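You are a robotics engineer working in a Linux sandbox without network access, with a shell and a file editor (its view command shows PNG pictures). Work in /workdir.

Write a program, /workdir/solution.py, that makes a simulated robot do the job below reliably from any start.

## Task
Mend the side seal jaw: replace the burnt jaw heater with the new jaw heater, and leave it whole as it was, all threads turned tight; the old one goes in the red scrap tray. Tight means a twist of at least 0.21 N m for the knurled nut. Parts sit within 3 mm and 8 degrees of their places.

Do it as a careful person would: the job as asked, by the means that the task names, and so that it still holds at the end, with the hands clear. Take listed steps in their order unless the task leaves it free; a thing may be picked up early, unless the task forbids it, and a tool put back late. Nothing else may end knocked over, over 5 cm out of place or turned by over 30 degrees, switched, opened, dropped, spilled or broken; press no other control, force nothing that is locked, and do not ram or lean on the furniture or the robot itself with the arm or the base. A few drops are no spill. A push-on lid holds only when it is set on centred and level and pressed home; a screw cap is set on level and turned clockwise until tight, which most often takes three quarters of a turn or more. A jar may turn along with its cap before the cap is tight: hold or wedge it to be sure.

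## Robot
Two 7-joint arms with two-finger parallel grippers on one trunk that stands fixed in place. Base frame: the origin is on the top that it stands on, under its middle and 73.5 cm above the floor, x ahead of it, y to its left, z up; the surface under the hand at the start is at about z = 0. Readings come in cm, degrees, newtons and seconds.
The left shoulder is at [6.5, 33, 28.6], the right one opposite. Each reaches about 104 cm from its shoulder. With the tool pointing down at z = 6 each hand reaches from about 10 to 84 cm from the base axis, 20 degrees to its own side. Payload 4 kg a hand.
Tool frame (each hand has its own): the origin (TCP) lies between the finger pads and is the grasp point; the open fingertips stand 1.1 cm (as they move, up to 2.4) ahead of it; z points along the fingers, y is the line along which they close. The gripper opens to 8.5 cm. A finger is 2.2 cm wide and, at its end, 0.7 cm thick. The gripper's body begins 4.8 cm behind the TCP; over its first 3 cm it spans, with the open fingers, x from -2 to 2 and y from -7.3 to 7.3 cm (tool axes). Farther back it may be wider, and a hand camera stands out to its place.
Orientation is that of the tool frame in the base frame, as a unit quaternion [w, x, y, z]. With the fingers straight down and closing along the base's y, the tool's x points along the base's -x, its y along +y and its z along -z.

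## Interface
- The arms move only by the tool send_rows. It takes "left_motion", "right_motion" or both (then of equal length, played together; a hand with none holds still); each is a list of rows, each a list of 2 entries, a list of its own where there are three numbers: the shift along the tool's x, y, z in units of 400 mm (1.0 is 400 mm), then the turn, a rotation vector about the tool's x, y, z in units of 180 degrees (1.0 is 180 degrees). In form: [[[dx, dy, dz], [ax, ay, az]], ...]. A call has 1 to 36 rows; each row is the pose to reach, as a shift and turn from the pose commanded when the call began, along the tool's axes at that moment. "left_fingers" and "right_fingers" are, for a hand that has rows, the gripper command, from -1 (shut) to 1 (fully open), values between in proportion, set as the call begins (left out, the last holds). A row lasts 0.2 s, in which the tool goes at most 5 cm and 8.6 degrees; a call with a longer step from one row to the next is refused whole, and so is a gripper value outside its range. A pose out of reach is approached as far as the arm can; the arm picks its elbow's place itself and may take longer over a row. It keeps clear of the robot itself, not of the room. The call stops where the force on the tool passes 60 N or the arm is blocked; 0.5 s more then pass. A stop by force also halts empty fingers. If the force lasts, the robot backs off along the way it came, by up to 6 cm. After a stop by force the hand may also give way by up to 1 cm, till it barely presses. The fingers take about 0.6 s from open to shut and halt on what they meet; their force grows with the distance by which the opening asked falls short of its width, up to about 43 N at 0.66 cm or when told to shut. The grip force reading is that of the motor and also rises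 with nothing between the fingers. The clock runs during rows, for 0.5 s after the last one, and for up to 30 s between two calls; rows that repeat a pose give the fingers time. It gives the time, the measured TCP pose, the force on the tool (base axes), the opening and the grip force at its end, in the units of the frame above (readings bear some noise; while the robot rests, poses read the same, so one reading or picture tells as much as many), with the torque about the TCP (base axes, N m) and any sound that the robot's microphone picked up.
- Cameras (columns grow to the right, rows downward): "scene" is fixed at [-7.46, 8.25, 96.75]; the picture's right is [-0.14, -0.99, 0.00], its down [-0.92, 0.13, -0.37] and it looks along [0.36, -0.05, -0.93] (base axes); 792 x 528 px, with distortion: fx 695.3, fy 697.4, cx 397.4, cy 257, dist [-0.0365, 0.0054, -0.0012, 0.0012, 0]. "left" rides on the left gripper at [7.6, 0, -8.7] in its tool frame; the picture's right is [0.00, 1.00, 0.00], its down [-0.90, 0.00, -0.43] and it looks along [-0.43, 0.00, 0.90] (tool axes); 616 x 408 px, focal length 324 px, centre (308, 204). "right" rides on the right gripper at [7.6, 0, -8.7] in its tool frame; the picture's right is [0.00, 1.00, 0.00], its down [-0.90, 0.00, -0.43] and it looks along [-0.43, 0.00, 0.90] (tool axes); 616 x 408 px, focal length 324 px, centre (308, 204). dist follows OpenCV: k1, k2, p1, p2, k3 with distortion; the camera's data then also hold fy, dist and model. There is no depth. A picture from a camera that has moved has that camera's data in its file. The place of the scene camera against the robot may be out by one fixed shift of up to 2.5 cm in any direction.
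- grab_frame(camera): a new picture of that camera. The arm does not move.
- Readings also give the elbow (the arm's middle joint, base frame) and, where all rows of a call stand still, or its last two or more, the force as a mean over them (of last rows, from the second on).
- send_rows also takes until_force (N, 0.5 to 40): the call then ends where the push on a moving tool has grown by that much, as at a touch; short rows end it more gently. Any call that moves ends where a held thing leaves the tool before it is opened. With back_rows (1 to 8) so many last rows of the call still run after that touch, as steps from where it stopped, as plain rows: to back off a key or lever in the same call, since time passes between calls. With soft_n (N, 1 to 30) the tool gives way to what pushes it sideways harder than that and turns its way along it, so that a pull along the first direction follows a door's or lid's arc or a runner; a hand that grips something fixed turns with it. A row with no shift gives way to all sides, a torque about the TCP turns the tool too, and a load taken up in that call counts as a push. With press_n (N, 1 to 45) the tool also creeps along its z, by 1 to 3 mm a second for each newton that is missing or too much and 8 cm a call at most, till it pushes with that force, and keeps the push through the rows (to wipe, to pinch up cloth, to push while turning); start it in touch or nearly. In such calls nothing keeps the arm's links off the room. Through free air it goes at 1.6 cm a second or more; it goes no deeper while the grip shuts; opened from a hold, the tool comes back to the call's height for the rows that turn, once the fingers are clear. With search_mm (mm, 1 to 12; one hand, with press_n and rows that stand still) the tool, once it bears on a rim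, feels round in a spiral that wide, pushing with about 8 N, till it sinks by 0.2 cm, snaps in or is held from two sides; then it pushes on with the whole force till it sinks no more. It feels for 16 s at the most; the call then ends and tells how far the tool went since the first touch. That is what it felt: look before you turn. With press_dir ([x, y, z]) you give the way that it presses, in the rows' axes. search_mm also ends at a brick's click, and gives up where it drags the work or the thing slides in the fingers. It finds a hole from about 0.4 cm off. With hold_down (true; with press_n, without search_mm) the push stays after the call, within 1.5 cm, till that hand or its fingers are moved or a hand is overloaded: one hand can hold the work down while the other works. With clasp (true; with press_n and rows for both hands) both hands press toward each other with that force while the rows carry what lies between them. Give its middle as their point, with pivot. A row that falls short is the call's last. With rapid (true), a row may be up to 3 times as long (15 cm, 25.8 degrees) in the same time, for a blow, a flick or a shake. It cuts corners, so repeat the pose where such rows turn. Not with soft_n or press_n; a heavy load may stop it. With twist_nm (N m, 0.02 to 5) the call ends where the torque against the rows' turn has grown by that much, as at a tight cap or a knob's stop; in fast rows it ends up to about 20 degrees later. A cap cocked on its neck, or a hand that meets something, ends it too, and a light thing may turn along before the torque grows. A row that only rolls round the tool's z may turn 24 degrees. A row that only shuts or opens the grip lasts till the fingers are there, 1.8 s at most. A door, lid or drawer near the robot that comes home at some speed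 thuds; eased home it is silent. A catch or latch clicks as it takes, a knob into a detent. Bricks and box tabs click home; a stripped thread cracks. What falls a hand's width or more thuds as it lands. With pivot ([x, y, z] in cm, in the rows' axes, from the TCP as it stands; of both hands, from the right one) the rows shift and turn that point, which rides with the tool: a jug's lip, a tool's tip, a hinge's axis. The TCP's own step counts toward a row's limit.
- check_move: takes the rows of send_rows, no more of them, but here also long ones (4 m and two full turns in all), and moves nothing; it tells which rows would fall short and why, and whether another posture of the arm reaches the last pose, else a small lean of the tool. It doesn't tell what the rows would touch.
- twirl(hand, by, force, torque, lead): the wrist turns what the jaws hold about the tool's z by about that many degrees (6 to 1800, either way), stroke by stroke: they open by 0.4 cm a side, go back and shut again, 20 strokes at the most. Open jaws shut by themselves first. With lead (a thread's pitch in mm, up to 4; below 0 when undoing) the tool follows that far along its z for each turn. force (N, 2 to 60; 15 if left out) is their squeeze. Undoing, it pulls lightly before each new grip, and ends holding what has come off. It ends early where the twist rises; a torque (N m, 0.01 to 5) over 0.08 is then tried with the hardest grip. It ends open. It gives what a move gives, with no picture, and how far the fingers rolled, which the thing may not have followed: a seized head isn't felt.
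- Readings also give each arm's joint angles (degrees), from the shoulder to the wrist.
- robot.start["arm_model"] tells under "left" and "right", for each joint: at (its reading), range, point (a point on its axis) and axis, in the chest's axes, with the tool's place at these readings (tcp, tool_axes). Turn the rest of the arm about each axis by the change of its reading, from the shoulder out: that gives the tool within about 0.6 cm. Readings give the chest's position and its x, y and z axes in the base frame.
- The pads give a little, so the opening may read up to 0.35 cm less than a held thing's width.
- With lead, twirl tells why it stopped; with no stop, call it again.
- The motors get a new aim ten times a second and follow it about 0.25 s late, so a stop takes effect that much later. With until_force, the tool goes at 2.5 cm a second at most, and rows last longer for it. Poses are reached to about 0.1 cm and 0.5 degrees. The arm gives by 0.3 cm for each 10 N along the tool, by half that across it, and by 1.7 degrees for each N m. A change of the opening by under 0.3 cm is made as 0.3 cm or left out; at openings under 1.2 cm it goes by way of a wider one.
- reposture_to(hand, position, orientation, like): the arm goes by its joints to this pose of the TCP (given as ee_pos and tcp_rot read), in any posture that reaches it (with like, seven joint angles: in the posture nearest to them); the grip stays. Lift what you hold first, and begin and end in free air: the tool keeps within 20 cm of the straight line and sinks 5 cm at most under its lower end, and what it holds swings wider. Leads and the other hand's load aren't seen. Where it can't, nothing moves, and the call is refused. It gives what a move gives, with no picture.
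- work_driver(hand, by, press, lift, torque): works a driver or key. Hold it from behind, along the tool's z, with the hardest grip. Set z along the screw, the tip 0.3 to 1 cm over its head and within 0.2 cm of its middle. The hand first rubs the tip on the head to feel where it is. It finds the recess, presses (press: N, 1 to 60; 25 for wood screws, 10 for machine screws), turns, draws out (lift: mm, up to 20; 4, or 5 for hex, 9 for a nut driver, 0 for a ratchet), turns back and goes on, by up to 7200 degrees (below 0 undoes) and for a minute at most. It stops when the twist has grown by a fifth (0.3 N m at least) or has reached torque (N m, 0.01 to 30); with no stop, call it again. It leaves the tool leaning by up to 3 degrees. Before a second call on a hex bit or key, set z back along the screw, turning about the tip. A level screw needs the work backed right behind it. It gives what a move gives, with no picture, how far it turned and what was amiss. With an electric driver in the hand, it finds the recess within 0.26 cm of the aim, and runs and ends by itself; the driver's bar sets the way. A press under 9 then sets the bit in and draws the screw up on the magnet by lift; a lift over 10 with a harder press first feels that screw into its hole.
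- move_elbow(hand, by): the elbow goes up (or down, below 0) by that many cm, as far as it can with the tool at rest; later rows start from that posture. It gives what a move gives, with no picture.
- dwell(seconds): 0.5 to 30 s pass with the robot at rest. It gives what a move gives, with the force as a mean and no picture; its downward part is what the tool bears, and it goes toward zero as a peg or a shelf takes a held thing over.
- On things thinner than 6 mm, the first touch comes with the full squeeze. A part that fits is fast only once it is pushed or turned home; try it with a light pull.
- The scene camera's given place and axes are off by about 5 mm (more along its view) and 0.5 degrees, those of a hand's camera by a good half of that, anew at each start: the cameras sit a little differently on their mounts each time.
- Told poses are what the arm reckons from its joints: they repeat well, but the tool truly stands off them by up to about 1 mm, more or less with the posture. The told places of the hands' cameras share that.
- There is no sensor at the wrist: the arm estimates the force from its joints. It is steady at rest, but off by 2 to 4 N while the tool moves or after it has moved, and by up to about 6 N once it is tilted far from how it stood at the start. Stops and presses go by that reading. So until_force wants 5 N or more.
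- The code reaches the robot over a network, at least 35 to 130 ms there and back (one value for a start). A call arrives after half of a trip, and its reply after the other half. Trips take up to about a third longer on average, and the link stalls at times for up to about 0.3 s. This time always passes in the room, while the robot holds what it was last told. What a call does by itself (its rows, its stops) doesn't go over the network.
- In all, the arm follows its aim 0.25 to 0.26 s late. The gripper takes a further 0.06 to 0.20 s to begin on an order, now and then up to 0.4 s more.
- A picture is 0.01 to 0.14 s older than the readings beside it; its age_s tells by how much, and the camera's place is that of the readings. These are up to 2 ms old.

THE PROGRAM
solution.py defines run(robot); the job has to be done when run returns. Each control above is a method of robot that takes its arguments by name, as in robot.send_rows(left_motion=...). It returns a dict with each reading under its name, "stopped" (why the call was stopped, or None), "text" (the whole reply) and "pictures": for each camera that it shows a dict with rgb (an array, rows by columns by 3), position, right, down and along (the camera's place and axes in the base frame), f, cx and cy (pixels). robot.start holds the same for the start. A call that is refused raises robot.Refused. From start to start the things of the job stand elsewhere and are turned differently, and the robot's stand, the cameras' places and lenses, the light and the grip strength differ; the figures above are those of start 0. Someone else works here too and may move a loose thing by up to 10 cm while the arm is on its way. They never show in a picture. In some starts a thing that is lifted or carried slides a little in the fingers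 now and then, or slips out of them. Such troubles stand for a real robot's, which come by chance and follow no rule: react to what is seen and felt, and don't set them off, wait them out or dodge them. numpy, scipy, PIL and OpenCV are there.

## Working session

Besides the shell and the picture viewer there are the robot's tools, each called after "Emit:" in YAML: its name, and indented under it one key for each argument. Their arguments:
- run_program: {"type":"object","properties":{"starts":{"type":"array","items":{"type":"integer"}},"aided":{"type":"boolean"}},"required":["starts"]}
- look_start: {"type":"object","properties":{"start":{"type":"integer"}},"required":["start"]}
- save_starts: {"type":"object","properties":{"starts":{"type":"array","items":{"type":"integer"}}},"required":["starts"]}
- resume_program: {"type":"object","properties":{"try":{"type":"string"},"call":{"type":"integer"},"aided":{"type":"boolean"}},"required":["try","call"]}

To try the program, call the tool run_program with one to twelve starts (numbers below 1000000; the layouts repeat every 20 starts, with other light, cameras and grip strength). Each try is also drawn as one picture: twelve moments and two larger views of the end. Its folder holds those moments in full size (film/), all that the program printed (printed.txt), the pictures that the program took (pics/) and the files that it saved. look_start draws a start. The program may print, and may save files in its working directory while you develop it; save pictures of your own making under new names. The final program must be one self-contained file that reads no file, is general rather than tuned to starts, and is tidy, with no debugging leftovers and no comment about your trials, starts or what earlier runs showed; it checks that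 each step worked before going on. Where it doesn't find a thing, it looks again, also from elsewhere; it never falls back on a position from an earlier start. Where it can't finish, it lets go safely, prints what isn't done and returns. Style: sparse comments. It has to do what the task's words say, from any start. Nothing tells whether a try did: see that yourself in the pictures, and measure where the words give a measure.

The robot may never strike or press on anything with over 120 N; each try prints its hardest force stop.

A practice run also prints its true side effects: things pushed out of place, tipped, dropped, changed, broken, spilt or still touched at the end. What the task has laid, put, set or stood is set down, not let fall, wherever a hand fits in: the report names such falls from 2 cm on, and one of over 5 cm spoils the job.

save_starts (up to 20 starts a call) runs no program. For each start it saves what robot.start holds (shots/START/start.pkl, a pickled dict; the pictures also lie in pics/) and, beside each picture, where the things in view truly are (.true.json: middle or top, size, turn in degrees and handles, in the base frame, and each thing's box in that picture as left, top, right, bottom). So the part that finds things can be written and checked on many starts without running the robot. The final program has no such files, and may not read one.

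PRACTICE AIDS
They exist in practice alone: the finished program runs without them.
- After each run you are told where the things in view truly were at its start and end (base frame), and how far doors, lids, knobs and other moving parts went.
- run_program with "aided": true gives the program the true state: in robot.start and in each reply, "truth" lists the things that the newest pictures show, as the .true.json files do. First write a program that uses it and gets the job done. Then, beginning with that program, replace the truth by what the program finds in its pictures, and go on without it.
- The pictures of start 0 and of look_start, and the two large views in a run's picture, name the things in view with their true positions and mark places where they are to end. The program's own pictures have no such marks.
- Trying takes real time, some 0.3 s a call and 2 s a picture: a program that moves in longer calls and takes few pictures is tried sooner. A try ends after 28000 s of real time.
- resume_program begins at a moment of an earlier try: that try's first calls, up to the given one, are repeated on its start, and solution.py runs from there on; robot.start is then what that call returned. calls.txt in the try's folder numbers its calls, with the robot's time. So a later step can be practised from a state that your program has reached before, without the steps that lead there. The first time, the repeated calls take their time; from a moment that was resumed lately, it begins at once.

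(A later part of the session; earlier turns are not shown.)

```bash
cd /workdir && ls && wc -l src/*.py && cat src/f_job.py
```

```text
build.py
dev
old
pics
runs
shots
solution.py
src
start0
  105 src/a_geometry.py
  134 src/b_shapes.py
  230 src/c_vision.py
  146 src/d_robot.py
  142 src/e_world.py
  505 src/f_job.py
  269 src/g_mend.py
   87 src/z_debug.py
 1618 total
# ---------------------------------------------------------------- moving and looking

class Worker:
    """Moves one arm at a time over the bench and keeps track of the things on it. The first arm is the main one."""

    def __init__(self, robot, bases, parts):
        self.link, self.bases, self.bench = Link(robot), bases, Bench(bases + parts)
        self.arms = [Arm(self.link, 'left'), Arm(self.link, 'right')]

    @property
    def held(self):
        return next(iter(self.bench.parts_on(self.arm)), None)

    def lose(self, part):
        part.seat, part.base, part.level, part.lost, part.fell = part.pose, None, False, True, True

    def check(self, stop, expected=False):
        """Raises if what was held has gone, or if the move was stopped when it should not have been."""
        part = self.held
        if part and ('left the tool' in (stop or '') or self.arm.gap < 0.8):
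            self.lose(part)
            raise Failed(f'the {part.name} slipped out of the fingers')
        if stop and not expected:
            raise Failed(stop)
        return stop

    def moving_points(self, gap=None):
        points = hand_points(max(self.arm.gap, gap or 0))
        return np.vstack([points, self.held.seat.apply(self.bench.model(self.held).points[::3])]) if self.held else points

    def travel(self, goal, gap=None):
        """Goes to a pose in free air, no higher than the things on the way require."""
        arm, gap = self.arm, None if self.held else gap
        if apart(goal.p, arm.pose.p) > 0.8 or arm.pose.angle_to(goal) > 5:
            if arm.wound_up:
                self.unwind()
            start, route, points, heights = arm.pose, arm.route(goal), self.moving_points(gap), np.maximum(self.bench.heights(2.5), 1.5)
            z = maximum_filter1d([self.bench.lowest(heights, points, pose) + 2 for pose in route], 3)
            z = np.maximum(z, min(start.p[2], goal.p[2]) if self.held else [pose.p[2] for pose in route])
            z = np.minimum(np.maximum.accumulate(z), np.maximum.accumulate(z[::-1])[::-1])
            route = [Pose(at_height(pose.p, height), pose.R) for pose, height in zip(route, z)]
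            if z[0] > start.p[2] + 0.3:
                self.check(arm.follow([start.raised(z[0] - start.p[2])], 1.2 if self.held else 2.5))
            self.pass_through(route[1:] + [goal] * bool(z[-1] <= goal.p[2]), gap)
        for tolerance in (0.12, 0.2, 0.4):
            opened = gap is None or abs(arm.gap - gap) < 0.35
            if np.linalg.norm(arm.pose.p - goal.p) < tolerance and arm.pose.angle_to(goal) < 5 * tolerance and opened:
                break
            self.check(arm.follow([arm.pose] * (not opened) + [goal], 2, gap))
        if np.linalg.norm(arm.pose.p - goal.p) > 0.6 or arm.pose.angle_to(goal) > 3:
            arm.missed.append(goal)
            self.unwind()
            raise Failed('the arm fell short')

    def pass_through(self, poses, gap):
        """The elbow sags while the tool leans, so then it is lifted every few steps."""
        if all(pose.R[2, 2] < -0.95 for pose in poses):
            return self.check(self.arm.follow(poses, gap=gap))
        for k in range(0, len(poses), 5):
            self.check(self.arm.follow(poses[k:k + 5], gap=gap))
            self.arm.lift_elbow()

    def unwind(self):
        """Brings the arm back to its plain posture, high over the bench."""
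        arm = self.arm
        self.check(arm.follow([arm.pose.raised(max(0, 38 - arm.pose.p[2]))], 1.5))
        for p in [arm.pose.p] + arm.stations():
            with contextlib.suppress(Failed):
                arm.repose(self.viewpoint(at_height(p, 40), [arm.easy_yaw(p)]))
                break
        self.check(None)

    def touch(self, goal, step=0.2, force=6):
        """Goes on slowly; tells whether something was met on the way."""
        return bool(self.check(self.arm.follow([goal], step, until_force=force), expected=True))

    def lower_onto(self, tool):
        """Lowers the held part till it bears, as it should at this pose. The force reading drifts, so an early stop has to come twice."""
        for _ in range(3):
            before, met = self.arm.pose.p[2], self.touch(tool.raised(-0.9))
            if not met or not tool.p[2] + 0.5 < self.arm.pose.p[2] < before - 0.3:
                break
        return met and self.arm.pose.p[2] < tool.p[2] + 1.2

    def stand_by(self):
        p = at_height(self.arm.shoulder + 34 * heading(self.arm.sign * 40), 36)
        self.travel(down(p, self.arm.easy_yaw(p)))

    def use(self, arm):
        if arm is not self.arm and not self.held:
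            self.stand_by()
            self.arm = arm
            if not arm.used:
                arm.used = True
                self.calibrate()

    def look(self, pressing=False):
        """Takes a picture, and notes where a held part now sits in the fingers."""
        view, part = self.arm.view(), self.held
        if part:
            self.measure_hold(part, view.despite(self.bench.known(), part), pressing)
            view.hide(part.shape, part.pose)
        self.bench.absorb(view)
        return view

    def measure_hold(self, part, view, pressing):
        tool, model = self.arm.pose, self.bench.model(part)
        slid = [part.seat.raised(z) for z in (0, -0.4, 0.4)]
        if not pressing:
            slid += [part.seat.raised(0.8)] + [part.grip.raised(z) for z in (0, 0.4, 0.8, 1.2)]
        pose, score = best_fit(model, [tool * grip for grip in slid], [view], SLIDING, axes=tool.R)
        if not pressing and view.support(model, pose) < (0.3 if part.steady else 0.7):
            swung = [tool * Pose(R=turn('y', a)) * part.seat.raised(z) for a in (0, 7, -7, 15, -15) for z in (0, 0.4, 1.2)]
            other, better = best_fit(model, swung, [view], SWINGING, axes=tool.R)
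            if better > max(score + 0.08, 0.4):
                pose, score = other, better
        flipped = False
        if isinstance(part, Nut) and not pressing:
            # the hub's rim is faint, so the pose that has it on top gets a head start
            other, better = best_fit(model, [tool * grip * Pose(R=turn('x', 180)) for grip in slid], [view], SLIDING, axes=tool.R)
            flipped = better > max(score + 0.03 - 0.07 * pose.R[2, 2], 0.45)
            note(f'flip {flipped} {better - score:.2f}', part, other, better)  #dbg
            pose = other if flipped else pose
        note('hold', part, pose, score, view, model)  #dbg
        if view.support(model, pose) > 0.3:
            grip = tool.inverse() * pose
            part.seat = Pose(grip.p * [1, 0, 1], grip.R)
        if flipped:
            raise Failed(f'the {part.name} is the other way up')

    def viewpoint(self, p, yaws):
        """A pose within reach at or near p, clear of everything below."""
        heights, points, p, options = self.bench.heights(1.5), self.moving_points(8.5), kept_off(p, 0, 13), []
        inward = heading(bearing(self.arm.shoulder - p)) * np.sign(apart(p, self.arm.shoulder) - 42)
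        for back, (rank, yaw) in itertools.product((0, 3, 6, 10, 15, 22, 30, 40), enumerate(yaws)):
            tool = down(kept_off(p + back * inward, 0, 13), yaw)
            rise = max(0, self.bench.lowest(heights, points, tool) + 1.5 - p[2])
            tool = tool.raised(rise)
            options.append((back + rise + 2 * rank + 20 * max(0, 1.5 - self.arm.margin(tool)), tool))
        return min(options, key=lambda option: option[0])[1]

    def look_at(self, thing):
        pose, easy = thing.pose, self.arm.easy_yaw(thing.pose.p)
        axis = pose.R[:, 2 if thing.round else 0]
        if abs(axis[2]) > 0.7:
            yaws = easy + np.array([0, 45, -45, 90, -90, 135, -135])
        else:
            yaws = easy + wrap(bearing(axis) - easy, 180) + np.array([0, 0, 180])
        p = at_height(pose.p, 2 * pose.p[2] + 8 if isinstance(thing, Part) else 20)
        if self.held:
            p += 5 * heading(yaws[0] + 90) + 3 * UP
        self.travel(self.viewpoint(p, yaws), 5.5)
        return self.look()

    def look_round(self, p, swings=(-100, 0, 100)):
        """Pictures of what lies under p from several sides."""
        views, easy = [], self.arm.easy_yaw(p)
        for swing in swings[::1 if wrap(yaw_pitch(self.arm.pose)[0] - self.arm.easy_yaw(self.arm.pose.p)) < 0 else -1]:
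            self.travel(self.viewpoint(p, [easy + swing]), 8.5)
            views.append(self.look())
        return views

    def calibrate(self):
        """Finds how the camera sits on the hand from pictures of a known thing."""
        arm = self.arm
        thing = max(self.bases, key=lambda base: min(arm.ease(at_height(base.pose.p, 21)), 2))
        model, views = self.bench.model(thing), self.look_round(at_height(thing.pose.p, 29), [0])
        if not self.sight(thing, views[0]):
            self.locate(thing)
        views += self.look_round(at_height(thing.pose.p, 21), (-70, 0, 70))
        for x, y in itertools.product((0, 0.5, -0.5), repeat=2):
            for view in views:
                view.camera = view.told
            pose = fit(model, thing.seat.nudged([x, y, 0, 0, 0, 0]), views, ON_TABLE, (10, 8, 6, 4, 3, 2, 2), mount_freedom=(0.4,) * 3 + (0.5,) * 3)
            note('calibrate', thing, pose, min(rating(model, pose, [view]) for view in views), views[-1], model)  #dbg
            if min(rating(model, pose, [view]) for view in views) > 0.55:
                thing.seat, arm.mount = pose, views[0].told.inverse() * views[0].camera
                return
        raise Failed(f'the pictures of the {thing.name} do not agree')

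    def guesses(self, thing, views, centre, radius, step, any_side=False):
        """Rough poses for a thing around a centre, turned by up to a quarter turn from how it last lay."""
        places, found = self.bench.places(thing, centre, radius, step), []
        for R in [turn('z', bearing(thing.seat.R[:, 0])) @ rest for rest in thing.rests] if any_side else [thing.seat.R]:
            yaws = np.zeros(1) if thing.round and abs(R[2, 2]) > 0.9 else np.arange(-90, 90, 7.5)
            found += sweep(self.bench.model(thing), thing.resting(R), views, places, yaws, step)
        seats = [base.pose * seat for base, seat in thing.seats()] if any_side else []
        return found + [pose for pose in seats if apart(pose.p, centre) < radius]

    def sight(self, thing, view):
        """Finds a thing that lies level near where it was; tells whether it did."""
        model, views = self.bench.model(thing), [view.despite(self.bench.known(thing))]
        pose, score = best_fit(model, [thing.seat * flat([0, 0, 0], yaw) for yaw in thing.turns], views, ON_TABLE)
        if score < 0.68 or apart(pose.p, thing.seat.p) > 0.6:
            pose, score = best_fit(model, [pose] + self.guesses(thing, views, thing.seat.p, 13, 0.5), views, ON_TABLE, 1.2)
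        note('sight', thing, pose, score, views[0], model)  #dbg
        if score > 0.48:
            thing.seat = pose
        return score > 0.48

    def examine(self, part):
        """Finds from three sides how a part lies after a fall; tells whether it did."""
        model, known = self.bench.model(part), self.bench.known(part)
        views = [view.despite(known) for view in self.look_round(part.seat.p + 12 * UP)]
        pose, score = best_fit(model, [part.seat] + self.guesses(part, views, part.seat.p, 4, 0.3, True), views, ON_TABLE, 0.6)
        note('examine', part, pose, score, views[-1], model)  #dbg
        for base, seat in part.seats():
            if score > 0.4 and np.linalg.norm((base.pose * seat).p - pose.p) < 0.4 and pose.R[2, 2] > 0.9:
                part.base, part.seat, part.level, part.lost = base, seat, True, False
                return True
        leaning, better = leaning_fit(model, pose, views)
        note('leaning', part, leaning, better, views[-1], model)  #dbg
        level = better < score + 0.1
        if not level:
            pose, score = leaning, better
        seen = sorted(view.evidence(model, pose)[0] for view in views)[-2]
        note(f'seen {seen:.0f} {self.bench.fits_in(part, pose)}', part, pose, score)  #dbg
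        if score * ramp(seen, 0, 18) < (0.42 if level else 0.55) or not self.bench.fits_in(part, pose):
            return False
        part.seat, part.level, part.lost = pose, level, False
        return True

    def shows(self, part, view):
        """Whether a picture from close by shows the part where it should be; corrects the place a little."""
        whole = part.base or part
        model, view = self.bench.model(whole), view.despite(self.bench.known(whole))
        pose, score = best_fit(model, [whole.seat], [view], (0.3, 0.3, 0.001, 0.01, 0.01, 1.5), 0.5 * (whole is part))
        support = view.support(model, pose, self.bench.prisms_of(part))
        note(f'shows {part.name} {support:.2f}', whole, pose, score, view, model)  #dbg
        if support < 0.35 or apart(pose.p, whole.seat.p) > 0.9:
            return False
        whole.seat = pose
        return True

    def locate(self, base):
        """Looks at the jaw, the holder or the tray till it stands where it was expected; returns the last picture."""
        for _ in range(4):
            before, view = base.seat, self.look_at(base)
            if not self.sight(base, view):
                self.search(base)
            elif apart(base.seat.p, before.p) < 1.5 and base.seat.angle_to(before) < 15:
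                return view
        raise Failed(f'the {base.name} does not stay put')

    def find(self, part):
        """Makes sure where a part is."""
        if part.base is None and not part.lost:
            before = part.seat
            unmoved = part.level and self.sight(part, self.look_at(part)) and apart(part.seat.p, before.p) < 1
            if not unmoved and not self.examine(part):
                part.seat, part.lost = before, True
        if part.lost:
            self.search(part)
        if part.base is not None:
            self.locate(part.base)

    def use_for(self, p):
        self.use(max(self.arms, key=lambda arm: min(arm.ease(p), 1 + (arm is self.arms[0]))))

    def search(self, thing):
        """Looks for a thing around its last place, then all over the bench."""
        last, model, tried = thing.seat, self.bench.model(thing), []
        spots = [at_height(base.pose.p, 26) for base in self.bases] + [p for arm in self.arms for p in arm.stations()]
        spots = [at_height(last.p, 24)] + sorted((p for p in spots if apart(p, last.p) > 8), key=lambda p: apart(p, last.p))
        for index, p in enumerate(spots):
            with contextlib.suppress(Failed):
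                self.use_for(p)
                thing.seat = last
                views = [view.despite(self.bench.known(thing)) for view in self.look_round(p)]
                found = [best_fit(model, [guess], views, ON_TABLE) for guess in self.guesses(thing, views, p, 35, 0.5, True)]
                looks = 0
                for pose, score in sorted(found, key=lambda entry: -entry[1]):
                    worth = score > (0.22 if apart(pose.p, last.p) < 12 else 0.4 if index < 4 else 0.3)
                    if not worth or looks == 2 or any(apart(pose.p, other) < 2.5 for other in tried):
                        continue
                    note('candidate', thing, pose, score, views[-1], model)  #dbg
                    tried.append(pose.p)
                    self.use_for(pose.p + 8 * UP)
                    thing.seat, looks = pose, looks + 1
                    if self.examine(thing) if isinstance(thing, Part) else self.sight(thing, self.look_at(thing)):
                        return
        thing.seat = last
        raise Failed(f'the {thing.name} is nowhere to be seen')


# ---------------------------------------------------------------- handling

class Handler(Worker):
    """Takes parts, turns them over and puts them down. A move is a tool pose, an opening and the pitch to let go with."""

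    def width(self, part, grip):
        q = grip.apply(self.bench.model(part).points)
        q = q[(np.abs(q[:, 0]) < 1.1) & (np.abs(q[:, 2] - 0.5) < 1.85)]
        return float(np.ptp(q[:, 1])) if len(q) else 0.

    def bottom(self, part, pose):
        return float(pose.apply(self.bench.model(part).points)[:, 2].min())

    def grasps(self, arm, part, pose, pitch, holds, offsets):
        """Tool poses that close across the part's axis, the easiest first."""
        axis, easy = pose.R[:, part.axis], arm.easy_yaw(pose.p)
        if part.round and abs(axis[2]) > 0.97:
            yaws = easy + np.array(sorted(range(-150, 151, 15), key=abs))
        else:
            along = axis if part.round or abs(axis[2]) < 0.7 else pose.R[:, 2]
            yaws = easy + wrap(bearing(along) - easy, 180) + np.array([0, 180])
        floor, tips = self.bottom(part, pose) + 0.2, hand_points(2)
        for hold, offset, yaw in itertools.product(holds, offsets, yaws):
            tool = down(pose.p + hold * axis, yaw, pitch).nudged([offset, 0, 0.5 * abs(np.sin(np.radians(pitch))) - 1.75, 0, 0, 0])
            yield tool.raised(max(0, floor - tool.apply(tips)[:, 2].min()))

    def workable(self, arm, tool, gap, heights, margin):
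        return (min(arm.margin(tool), arm.margin(tool.raised(8)) + 0.5) > margin
                and self.bench.lowest(heights, np.vstack([hand_points(gap), arm.forearm(tool)]), tool) < tool.p[2] + 0.02)

    def moves(self, arm, part, pose, heights, pitches, holds, margin=0.7, cramped=True):
        """Workable moves, if need be off centre or shallow; a change of pitch has to help the part upright."""
        for lift, (pitch, release) in itertools.product((0, 0.5, 1) if cramped else [0], pitches):
            for tool in self.grasps(arm, part, pose, pitch, holds, (0, 0.4, -0.4, 0.7, -0.7) if cramped else [0]):
                after = down(tool.p, yaw_pitch(tool)[0], release) * tool.inverse() * pose
                if pitch != release and (part.turns_needed(after) >= part.turns_needed(pose) or after.p[2] > tool.p[2]):
                    continue
                width, tool = self.width(part, tool.inverse() * pose), tool.raised(lift)
                if width < 1 or lift and self.width(part, tool.raised(0.7).inverse() * pose) < width - 0.1:
                    continue
                for gap in (width + 2.2, width + 1.2):
                    if gap < 8.5 and self.workable(arm, tool, gap, heights, margin):
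                        yield tool, gap, release
                        break

    def onward_moves(self, arm, part, pose, heights, **limits):
        """The moves that come next: the usual ones for an upright part, else those that turn it over."""
        if part.turns_needed(pose) == 0:
            return self.moves(arm, part, pose, heights, [(0, 0)], part.holds[:1], **limits)
        holds = part.holds[:1] if part.round else part.holds[1:]
        return self.moves(arm, part, pose, heights, [(-55, 35), (35, -55), (-62, 28), (28, -62)], holds, **limits)

    def plain_moves(self, arm, part, pose, heights, **limits):
        return self.moves(arm, part, pose, heights, [(pitch, pitch) for pitch in (0, -30, 25, -55)], part.holds, **limits)

    def choose(self, part, moves):
        """The first move, or a later one if the part has been missed before."""
        moves = list(itertools.islice(moves, part.tries // 2 + 1))
        return moves[-1] if moves else None

    def approach(self, part, tool, gap):
        """Brings the open fingers round a part and makes sure that it is there; on every other try the grip alone tells."""
        part.tries += 1
        self.travel(tool.raised(3.5), gap)
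        if self.touch(tool, 0.5, 10):
            part.level = part.base is not None
            raise Failed(f'the fingers met something above the {part.name}')
        before = part.pose.p
        if not self.shows(part, self.look()) and part.tries % 2:
            raise Failed(f'the {part.name} is not between the fingers')
        tool = Pose(tool.p + part.pose.p - before, tool.R)
        if np.linalg.norm(tool.p - self.arm.pose.p) > 0.15:
            self.check(self.arm.follow([tool]))

    def close_on(self, part):
        """Grips a part, which the fingers turn square to themselves."""
        opening, grips = self.arm.gap, []
        self.arm.fingers(0)
        loose = self.arm.pose.inverse() * part.pose
        for across in sorted((loose.R[:, k] for k in range(3) if k != part.axis), key=lambda v: -abs(v[1])):
            square = Rot.align_vectors([[0, np.sign(across[1]) or 1, 0]], [across])[0].as_matrix()
            grips += [Pose(loose.p * [1, 0, 1], square @ loose.R)] * bool(abs(across[1]) > 0.35 or not grips)
        for grip in grips:
            if abs(self.arm.gap - self.width(part, grip) + 0.05) < 0.45 < self.arm.gap:
                part.steady = part.level and min(part.pose.R[2, 2], -grip.R[2, 2]) > 0.99 and abs(grip.p[0]) < 0.3
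                part.base, part.seat, part.grip, part.tries = self.arm, grip, grip, 0
                return
        self.arm.fingers(max(opening, self.arm.gap + 1))
        self.check(self.arm.follow([self.arm.pose.raised(4)], 1.2))
        self.lose(part)
        raise Failed(f'the fingers did not close on the {part.name}')

    def let_go(self, part, base=None, seat=None):
        self.arm.fingers(self.arm.gap + (1.1 if base and part.round else 1.8))
        part.base, part.seat, part.fell = base, seat or part.pose, False

    def free_spot(self, part, pitch):
        """A tool pose nearby that sets the held part on bare table, where the main arm can go on with it."""
        arm, main, start, room = self.arm, self.arms[0], self.arm.pose, self.bench.room()
        points, yaw = self.bench.model(part).points[::4], yaw_pitch(start)[0]
        bottom = self.bottom(part, down([0, 0, 0], 0, pitch) * part.seat)
        spots = disc(start.p, 70, 1.5)
        spots = spots[(self.bench.at(room, spots) > 3) & np.all([np.abs(apart(spots, a.shoulder) - 45) < 20 for a in (arm, main)], 0)]
        spots = spots[np.argsort(apart(spots, start.p))][:700]
        for clear, margin in ((3, 2.5), (1.5, 1)):
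            heights = self.bench.heights(margin)
            for spot, swing in itertools.product(spots, (0, 30, -30, 60, -60, 90, -90, 120, -120, 150, -150, 180)):
                tool = down(at_height(spot, -bottom), yaw + swing, pitch)
                tool.p[:2] -= (tool.R @ part.seat.p)[:2]
                pose = tool * part.seat
                if (self.bench.at(room, pose.apply(points)).min() > clear and self.workable(arm, tool.raised(1), arm.gap + 2, heights, margin)
                        and next(self.onward_moves(main, part, pose, heights, margin=margin, cramped=False), None)):
                    return tool
        raise Failed(f'there is no room for the {part.name}')

    def put_down(self, part, pitch=None):
        """Sets the held part on the table, with the pitch nearest to the given one that has its axis level or upright."""
        def squared(pitch):
            return pitch + wrap(bearing(part.seat.R[::-2, part.axis]) - pitch, 90)
        pitch = squared(yaw_pitch(self.arm.pose)[1] if pitch is None else pitch)
        tool = self.free_spot(part, pitch)
        self.travel(tool.raised(3))
        self.look()
        tool = down(tool.p, yaw_pitch(tool)[0], squared(pitch))
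        tool = tool.raised(-self.bottom(part, tool * part.seat))
        if tool.angle_to(self.arm.pose) > 2:
            self.check(self.arm.follow([tool.raised(2.5)]))
        if not self.lower_onto(tool):
            self.bench.bare[apart(self.bench.cells, part.pose.p) < 4] = 0
            raise Failed(f'the {part.name} did not meet the table')
        self.let_go(part)
        part.level = abs(pitch) < 20 and part.seat.R[2, 2] > 0.99
        if part.level:
            part.seat = flat(at_height(part.seat.p, part.resting(np.eye(3)).p[2]), bearing(part.seat.R[:, 0]))

    def improve(self, part, turn_over=True):
        """One move toward upright, in the open and within the main arm's reach for a part that lies awkwardly."""
        for slack, arm in itertools.product((0.5, 0), self.arms):
            heights = self.bench.heights(slack, part)
            moves = self.plain_moves(arm, part, part.pose, heights)
            if turn_over and part.level and part.turns_needed(part.pose):
                moves = itertools.chain(self.onward_moves(arm, part, part.pose, heights), moves)
            move = self.choose(part, moves)
            if move:
                self.use(arm)
                self.approach(part, *move[:2])
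                self.close_on(part)
                return self.put_down(part, move[2])
        part.level = False
        self.drag(part)

    def drags(self, part):
        """Arms, tool poses and shifts that draw a part over free ground to where it can be gripped."""
        pose, points = part.pose, part.pose.apply(self.bench.model(part).points)
        ground, near, roomy = (self.bench.heights(slack, part) for slack in (0, 0.5, 1))
        for cramped, length, angle in itertools.product((False, True), (3, 4, 6, 9, 12), range(0, 360, 15)):
            path = [d * heading(bearing(part.jaw.pose.R[:, 0]) + angle) for d in np.arange(length + 1)]
            if max(self.bench.at(ground, points + shift).max() for shift in path[2:]) > points[:, 2].min() + 0.4:
                continue
            end = Pose(pose.p + path[-1], pose.R)
            if not any(next(self.plain_moves(arm, part, end, near if cramped else roomy, cramped=cramped), None) for arm in self.arms):
                continue
            for arm, pitch, swing in itertools.product(self.arms, (0, -20, 20), sorted(range(-150, 151, 15), key=abs)):
                tool = down(pose.p, arm.easy_yaw(pose.p) + swing, pitch).nudged([0, 0, -finger_reach(0), 0, 0, 0]).raised(0.6)
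                if all(self.workable(arm, Pose(tool.p + shift, tool.R), 0, near, 0.7) for shift in path):
                    yield arm, tool, path[-1]
                    break

    def drag(self, part):
        """Draws a part that the fingers cannot get round into the open, with the fingertips on its top."""
        move = self.choose(part, self.drags(part))
        part.tries += 1
        if not move:
            raise Failed(f'the fingers cannot get at the {part.name}')
        arm, tool, shift = move
        self.use(arm)
        self.travel(tool.raised(6), 0)
        self.touch(tool.raised(-1.8), 0.3)
        self.check(arm.follow([Pose(arm.pose.p + shift, tool.R)], 0.4, press_n=7, press_dir=(-arm.pose.R[2]).tolist()), expected=True)
        self.check(arm.follow([arm.pose.raised(4)], 1))
        part.seat = Pose(part.seat.p + shift * 0.8, part.seat.R)

    def seating_pose(self, part, yaw):
        """The tool pose that has the held part in its berth on the jaw; for a round part the yaw is free."""
        pose, grip = part.jaw.pose * part.berth, part.seat.inverse()
        return pose * flat([0, 0, 0], (yaw - yaw_pitch(pose * grip)[0]) * part.round) * grip

    def hover(self, base, where):
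        """Takes the held part to a pose that depends on where a thing stands, and makes sure that it still stands there."""
        for _ in range(3):
            self.travel(where())
            before = base.seat
            if not self.sight(base, self.look()):
                self.locate(base)
            elif apart(base.seat.p, before.p) < 0.6:
                return
        raise Failed(f'the {base.name} does not stay put')

    def insert(self, part, yaw):
        """Lowers the held part into its berth, feeling for the way in; failing that, puts it down for a fresh grip."""
        def above():
            return part.pose.p[2] - part.berth.p[2]
        for _ in range(3):
            self.hover(part.jaw, lambda: self.seating_pose(part, yaw).raised(part.entry + 2))
            self.travel(self.seating_pose(part, yaw).raised(part.entry + 1))
            for feel in (False, True):
                if feel and above() > 0:
                    self.check(self.arm.send([STILL] * 5, press_n=8, search_mm=5, press_dir=(-self.arm.pose.R[2]).tolist()), expected=True)
                met = self.touch(self.arm.pose.raised(-max(above(), 0) - 0.7))
                self.look(pressing=True)
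                note(f'insert {feel} {met} {above():.2f}', part, part.pose)  #dbg
                if met and abs(above()) < 0.35:
                    return self.let_go(part, part.jaw, part.berth)
            self.check(self.arm.follow([self.arm.pose.raised(max(0, part.entry + 2 - above()))], 1))
            part.steady = False
        self.put_down(part)
        raise Failed(f'the {part.name} does not go in')
```

```bash
cd /workdir && cat src/g_mend.py
```

```text
# ---------------------------------------------------------------- the job

class Mender(Handler):
    def __init__(self, robot):
        upright, over, sides = np.eye(3), turn('x', 180), (turn('x', 90), turn('x', -90))
        lying = (upright, turn('y', 90), turn('y', -90))
        self.jaw, self.holder, self.tray = Thing('jaw', JAW, JAW_SOLID), Thing('heater holder', HOLDER), Thing('scrap tray', TRAY, TRAY_WALLS)
        self.nuts = [Nut(f'{which} nut', NUT, 2, (0,), (upright, over, *sides), self.jaw, Pose([x, 0, 13.7]), 0.9)
                     for which, x in (('first', STUD), ('second', -STUD))]
        self.guard = Part('heat guard', GUARD, 0, (0, 3.5, -3.5), (upright, over, *sides), self.jaw, Pose([0, 0, 11.5]), 1.8)
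        self.bar = Part('terminal bar', BAR, 0, (0, 3.5, -3.5), (upright, *sides), self.jaw, Pose([0, 0, 11.8]), 3.4)
        self.burnt, self.sound, self.new = (Part(name, heater_shape('steel', 'white'), 2, (2.65, 0, -2.5), lying, self.jaw, Pose([x, 0, 7.2]), 6.1)
                                            for name, x in (('burnt heater', BORE), ('sound heater', -BORE), ('new heater', 0)))
        self.new.base, self.new.seat = self.holder, Pose([SOCKETS[0], 0, 5])
        self.new.other_seats, self.holder.turns = [(self.holder, Pose([x, 0, 5])) for x in SOCKETS], (0, 180)
        super().__init__(robot, [self.jaw, self.holder, self.tray], [*self.nuts, self.guard, self.bar, self.burnt, self.sound, self.new])

    def overview(self):
        """Pictures of the bench from high up, by both hands."""
        waiting = [(self.arms[1], (45, -18, 38)), (self.arms[0], (42, 20, 38))] * 2
        while waiting:
            arm, p = waiting.pop(0)
            try:
                arm.follow([arm.pose.raised(max(0, 37 - arm.pose.p[2]))], gap=8.5)
                arm.repose(down(p, 180))
            except Failed:
                continue
            waiting = [entry for entry in waiting if entry[0] is not arm]
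            yield arm.view()
        for arm in self.arms:
            for p, swing in itertools.product(arm.stations(), (0, 110, -110)):
                arm.follow(arm.route(down(p, arm.easy_yaw(p) + swing))[1:])
                yield arm.view()

    def survey(self):
        views, scores = [], dict.fromkeys(self.bases, 0.)
        for view in self.overview():
            views.append(view)
            for thing in scores:
                model = self.bench.model(thing)
                guesses = sweep(model, Pose(), [view], disc([40, 0], 55, 0.8), np.arange(0, 360 if thing is self.holder else 180, 10.), 0.8)
                pose, score = best_fit(model, guesses, [view], ON_TABLE, 1.2)
                note('survey', thing, pose, score, view, model)  #dbg
                if score > scores[thing]:
                    thing.seat, scores[thing] = pose, score
            if len(views) > 1 and min(scores.values()) > (0.66 if len(views) < 8 else 0.55):
                break
        if min(scores.values()) < 0.5:
            raise GiveUp(f'the {min(scores, key=scores.get).name} is nowhere to be seen')
        for view in views:
            self.bench.absorb(view)
        spots = [self.jaw.pose.apply(np.array([s * x, 0, z])) for s in (1, -1) for x, z in ((STUD, 15), (STUD, 22), (BORE, 11.6))]
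        self.arms.sort(key=lambda arm: -min(3, *map(arm.ease, spots)))
        self.arm = self.arms[1]
        self.stand_by()
        self.arm.used = True

    def best_yaw(self, part, yaws, rolls=(0,)):
        """The easiest of the yaws at which the hand has room over the part's home."""
        def worth(yaw):
            return min(2, *(self.arm.margin(down(p, yaw + roll)) for roll in rolls)) - abs(wrap(yaw - self.arm.easy_yaw(p))) / 200
        p = (self.jaw.pose * part.home).p + (part.holds[0] + 1.75) * UP
        return max(yaws, key=worth)

    def along_jaw(self, part):
        return self.best_yaw(part, bearing(self.jaw.pose.R[:, 0]) + np.array([0, 180]))

    def wound_back(self, nut, deg):
        """The yaw from which the wrist can roll a stroke."""
        return self.best_yaw(nut, range(0, 360, 10), range(-75, 76, 15)) + deg / 2

    def final_moves(self, part):
        """The moves by which the main arm takes a part off the jaw, or from elsewhere to where it belongs."""
        main, heights = self.arms[0], self.bench.heights(0.5, part)
        if part.base is self.jaw:
            nut = part in self.nuts
            tool = down(part.pose.p + (part.holds[0] + 1.75) * UP, self.wound_back(part, -150) if nut else self.along_jaw(part))
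            return [(tool, self.width(part, tool.inverse() * part.pose) + (1.1 if nut else 2))]
        if part is self.burnt:
            return self.plain_moves(main, part, part.pose, heights)
        if part.turns_needed(part.pose) or not part.level:
            return []
        moves = self.onward_moves(main, part, part.pose, heights * (part.base is None))
        carry = self.jaw.pose * part.home * part.pose.inverse()
        return moves if part.round else sorted(moves, key=lambda move: -min(main.margin(carry * move[0]), 2))

    def take(self, part):
        """Gets a part into the main hand, after putting it right if it lies awkwardly."""
        if self.held is part and self.arm is self.arms[0] and (part is self.burnt or part.seat.R[2, 2] < -0.95):
            return
        if self.held:
            self.put_down(self.held)
        for _ in range(6):
            self.find(part)
            if part.base is self.jaw:
                self.use(self.arms[0])
            move = self.choose(part, self.final_moves(part))
            if move:
                self.use(self.arms[0])
                self.approach(part, *move[:2])
                return self.unscrew(part) if part in self.nuts and part.base is self.jaw else self.close_on(part)
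            self.improve(part, part is not self.burnt)
        raise Failed(f'the {part.name} stays awkward')

    def stroke(self, nut, deg, grip):
        way = int(np.sign(deg))
        self.check(self.arm.roll(deg, way * nut.THREAD / nut.STROKES, grip))
        nut.engaged += way
        nut.seat = nut.berth
        self.check(self.arm.roll(-deg, gap=3.8))

    def unscrew(self, nut):
        for _ in range(5):
            while nut.engaged > 0:
                self.stroke(nut, -150, 2.1)
            self.check(self.arm.roll(-75, gap=2.1))
            self.close_on(nut)
            gripping = self.arm.pose
            if not self.touch(gripping.raised(1), 0.25, 8):
                return
            self.arm.follow([gripping])
            self.let_go(nut, self.jaw, nut.berth)
            self.check(self.arm.roll(75))
            nut.engaged = 2
        raise Failed(f'the {nut.name} does not come off')

    def take_off(self, part):
        for _ in range(4):
            if part.base is not None:
                self.take(part)
                self.put_down(part)
            self.find(part)
            if part.base is None and part.pose.p[2] < 6:
                return self.use(self.arms[0])
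            if part.base is None:
                self.improve(part)
        raise Failed(f'the {part.name} is not out of the way')

    def tell_heaters_apart(self):
        view = self.locate(self.jaw)
        ring = corners(rod(1.1, 3.64, 3.64)[0])
        light = [np.median(sample(view.light, view.pixels(part.pose.apply(ring))[None])) for part in (self.burnt, self.sound)]
        note(f'heads {light}', self.jaw, self.jaw.pose)  #dbg
        if min(light) > 0.75 * max(light):
            raise Failed('the heaters look alike')
        if light[0] > light[1]:
            self.burnt.home, self.sound.home = self.sound.home, self.burnt.home
        self.burnt.seat, self.sound.seat, self.new.home = self.burnt.home, self.sound.home, self.burnt.home
        self.burnt.shape = heater_shape('dark', 'dark')
        self.bench.models.clear()

    def in_tray(self, part):
        return part.base is None and (np.abs(self.tray.pose.inverse().apply(part.pose.p)) < [7.5, 5, 3.5]).all()

    def tray_pose(self, part):
        """The tool pose that brings the held heater lowest into the tray, with its tip toward one end."""
        options, heights, points = [], self.bench.heights(0.5), self.moving_points(3.4)
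        for yaw, pitch in itertools.product(bearing(self.tray.pose.R[:, 0]) + np.array([0, 180]), (0, -30, 30, -45)):
            tool = down([0, 0, 0], yaw, pitch)
            tip, axis = (tool * part.seat).apply(-4.3 * UP), (tool * part.seat).R[:, 2]
            tool.p = self.tray.pose.p - tip - 3.8 * heading(bearing(axis))
            tool.p[2] = self.bench.lowest(heights, points, tool)
            if axis[2] < 0.9:
                options.append(((tool * part.seat).p[2] + 10 * max(0, 1.5 - self.arm.margin(tool)), tool))
        return min(options, key=lambda option: option[0])[1]

    def scrap(self, part):
        for _ in range(4):
            if part.base is None:
                self.find(part)
            again = part.fell and part.tries < 3 and any(self.plain_moves(self.arms[0], part, part.pose, self.bench.heights(0, part)))
            if self.in_tray(part) and not again:
                return self.use(self.arms[0])
            self.take(part)
            self.hover(self.tray, lambda: self.viewpoint(self.tray.pose.p + 18 * UP, [yaw_pitch(self.tray_pose(part))[0]]))
            tool = self.tray_pose(part)
            self.travel(tool.raised(2))
            self.lower_onto(tool)
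            self.let_go(part)
            rest = part.resting(turn('z', bearing(part.seat.R[:, 2])) @ turn('y', 90))
            part.seat, part.level = Pose(at_height(self.tray.pose.p, 0.4) + rest.p, rest.R), False
            self.check(self.arm.follow([self.arm.pose.raised(7)], 1.5))
        raise Failed(f'the {part.name} is not in the tray')

    def install(self, part):
        if part.lost:
            self.find(part)
        if part.base is not self.jaw or part.jammed:
            self.take(part)
            part.jammed = False
            self.insert(part, self.wound_back(part, 142) if part in self.nuts else self.along_jaw(part))
        self.use(self.arms[0])
        if part in self.nuts:
            self.tighten(part)
        excess = self.height_on_jaw(part) - part.home.p[2]
        note(f'height {excess:.2f}', self.jaw, self.jaw.pose)  #dbg
        if abs(excess) > 0.35:
            part.seat, part.jammed = part.home.raised(excess), True
            raise Failed(f'the {part.name} is not down in its place')

    def height_on_jaw(self, part):
        """Measures how high a part sits on the jaw; takes it for lost if it is not there."""
        view, model = self.locate(self.jaw), self.bench.model(part)
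        poses = [fit(model, part.pose.raised(z), [view], (0.03, 0.03, 0.5, 0.01, 0.01, 0.5), (5, 3, 2)) for z in (0, 0.6, 1.2)]
        best = max(poses, key=lambda pose: view.support(model, pose) - 0.15 * abs(pose.p[2] - part.home.p[2]))
        note(f'heights {[(round(view.support(model, pose), 2), round(pose.p[2], 2)) for pose in poses]}', self.jaw, self.jaw.pose)  #dbg
        if view.support(model, best) < 0.2:
            self.lose(part)
            raise Failed(f'the {part.name} is not on the jaw')
        return best.p[2]

    def tighten(self, nut):
        for _ in range(3):
            self.locate(self.jaw)
            self.approach(nut, down(nut.pose.p + 1.75 * UP, self.wound_back(nut, 142)), 3.8)
            while nut.engaged < nut.STROKES:
                self.stroke(nut, 142, 2.5)
            stop = self.link.call('twirl', hand=self.arm.side, by=720, force=25, torque=0.4, lead=1)['stopped'] or ''
            if 'rose' in stop or 'too hard' in stop:
                return
        nut.jammed = True
        raise Failed(f'the {nut.name} does not get tight')

    def withdraw(self):
        """Puts down what is held and lifts the hand clear."""
        self.link.max_clock, self.link.max_calls = self.link.state['clock'] + 300, self.link.calls + 100
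            if self.held:
                self.put_down(self.held)
            if self.held:
                self.touch(Pose(at_height(self.arm.pose.p, 2), self.arm.pose.R), 0.5)
                self.let_go(self.held)
            self.arm.follow([self.arm.pose.raised(max(0, 33 - self.arm.pose.p[2]))], 2)

    def steps(self):
        steps = [('find the jaw, the heater holder and the tray', self.survey), ('measure the jaw', self.calibrate)]
        steps += [(f'take off the {part.name}', functools.partial(self.take_off, part)) for part in (*self.nuts, self.guard, self.bar)]
        steps += [('pick out the burnt heater', self.tell_heaters_apart), ('scrap the burnt heater', functools.partial(self.scrap, self.burnt))]
        return steps + [(f'fit the {part.name}', functools.partial(self.install, part)) for part in (self.new, self.bar, self.guard, *self.nuts)]

    def persist(self, step):
        for _ in range(8):
            try:
                return step()
            except Failed as why:
                print(f'{why}; trying again')
                oops(self, why)  #dbg
        raise GiveUp('it fails again and again')


def run(robot):
    mender = Mender(robot)
    todo = mender.steps()
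    todo = begin(mender, todo)  #dbg
    try:
        while todo:
            mark(mender, todo)  #dbg
            mender.persist(todo[0][1])
            todo.pop(0)
        print('The heater is replaced and both nuts are tight.')
    except Exception as why:
        print(f'Stopped: {why}. Not done: ' + '; '.join(name for name, _ in todo) + '.')
        oops(mender, why)  #dbg
    mender.withdraw()
```

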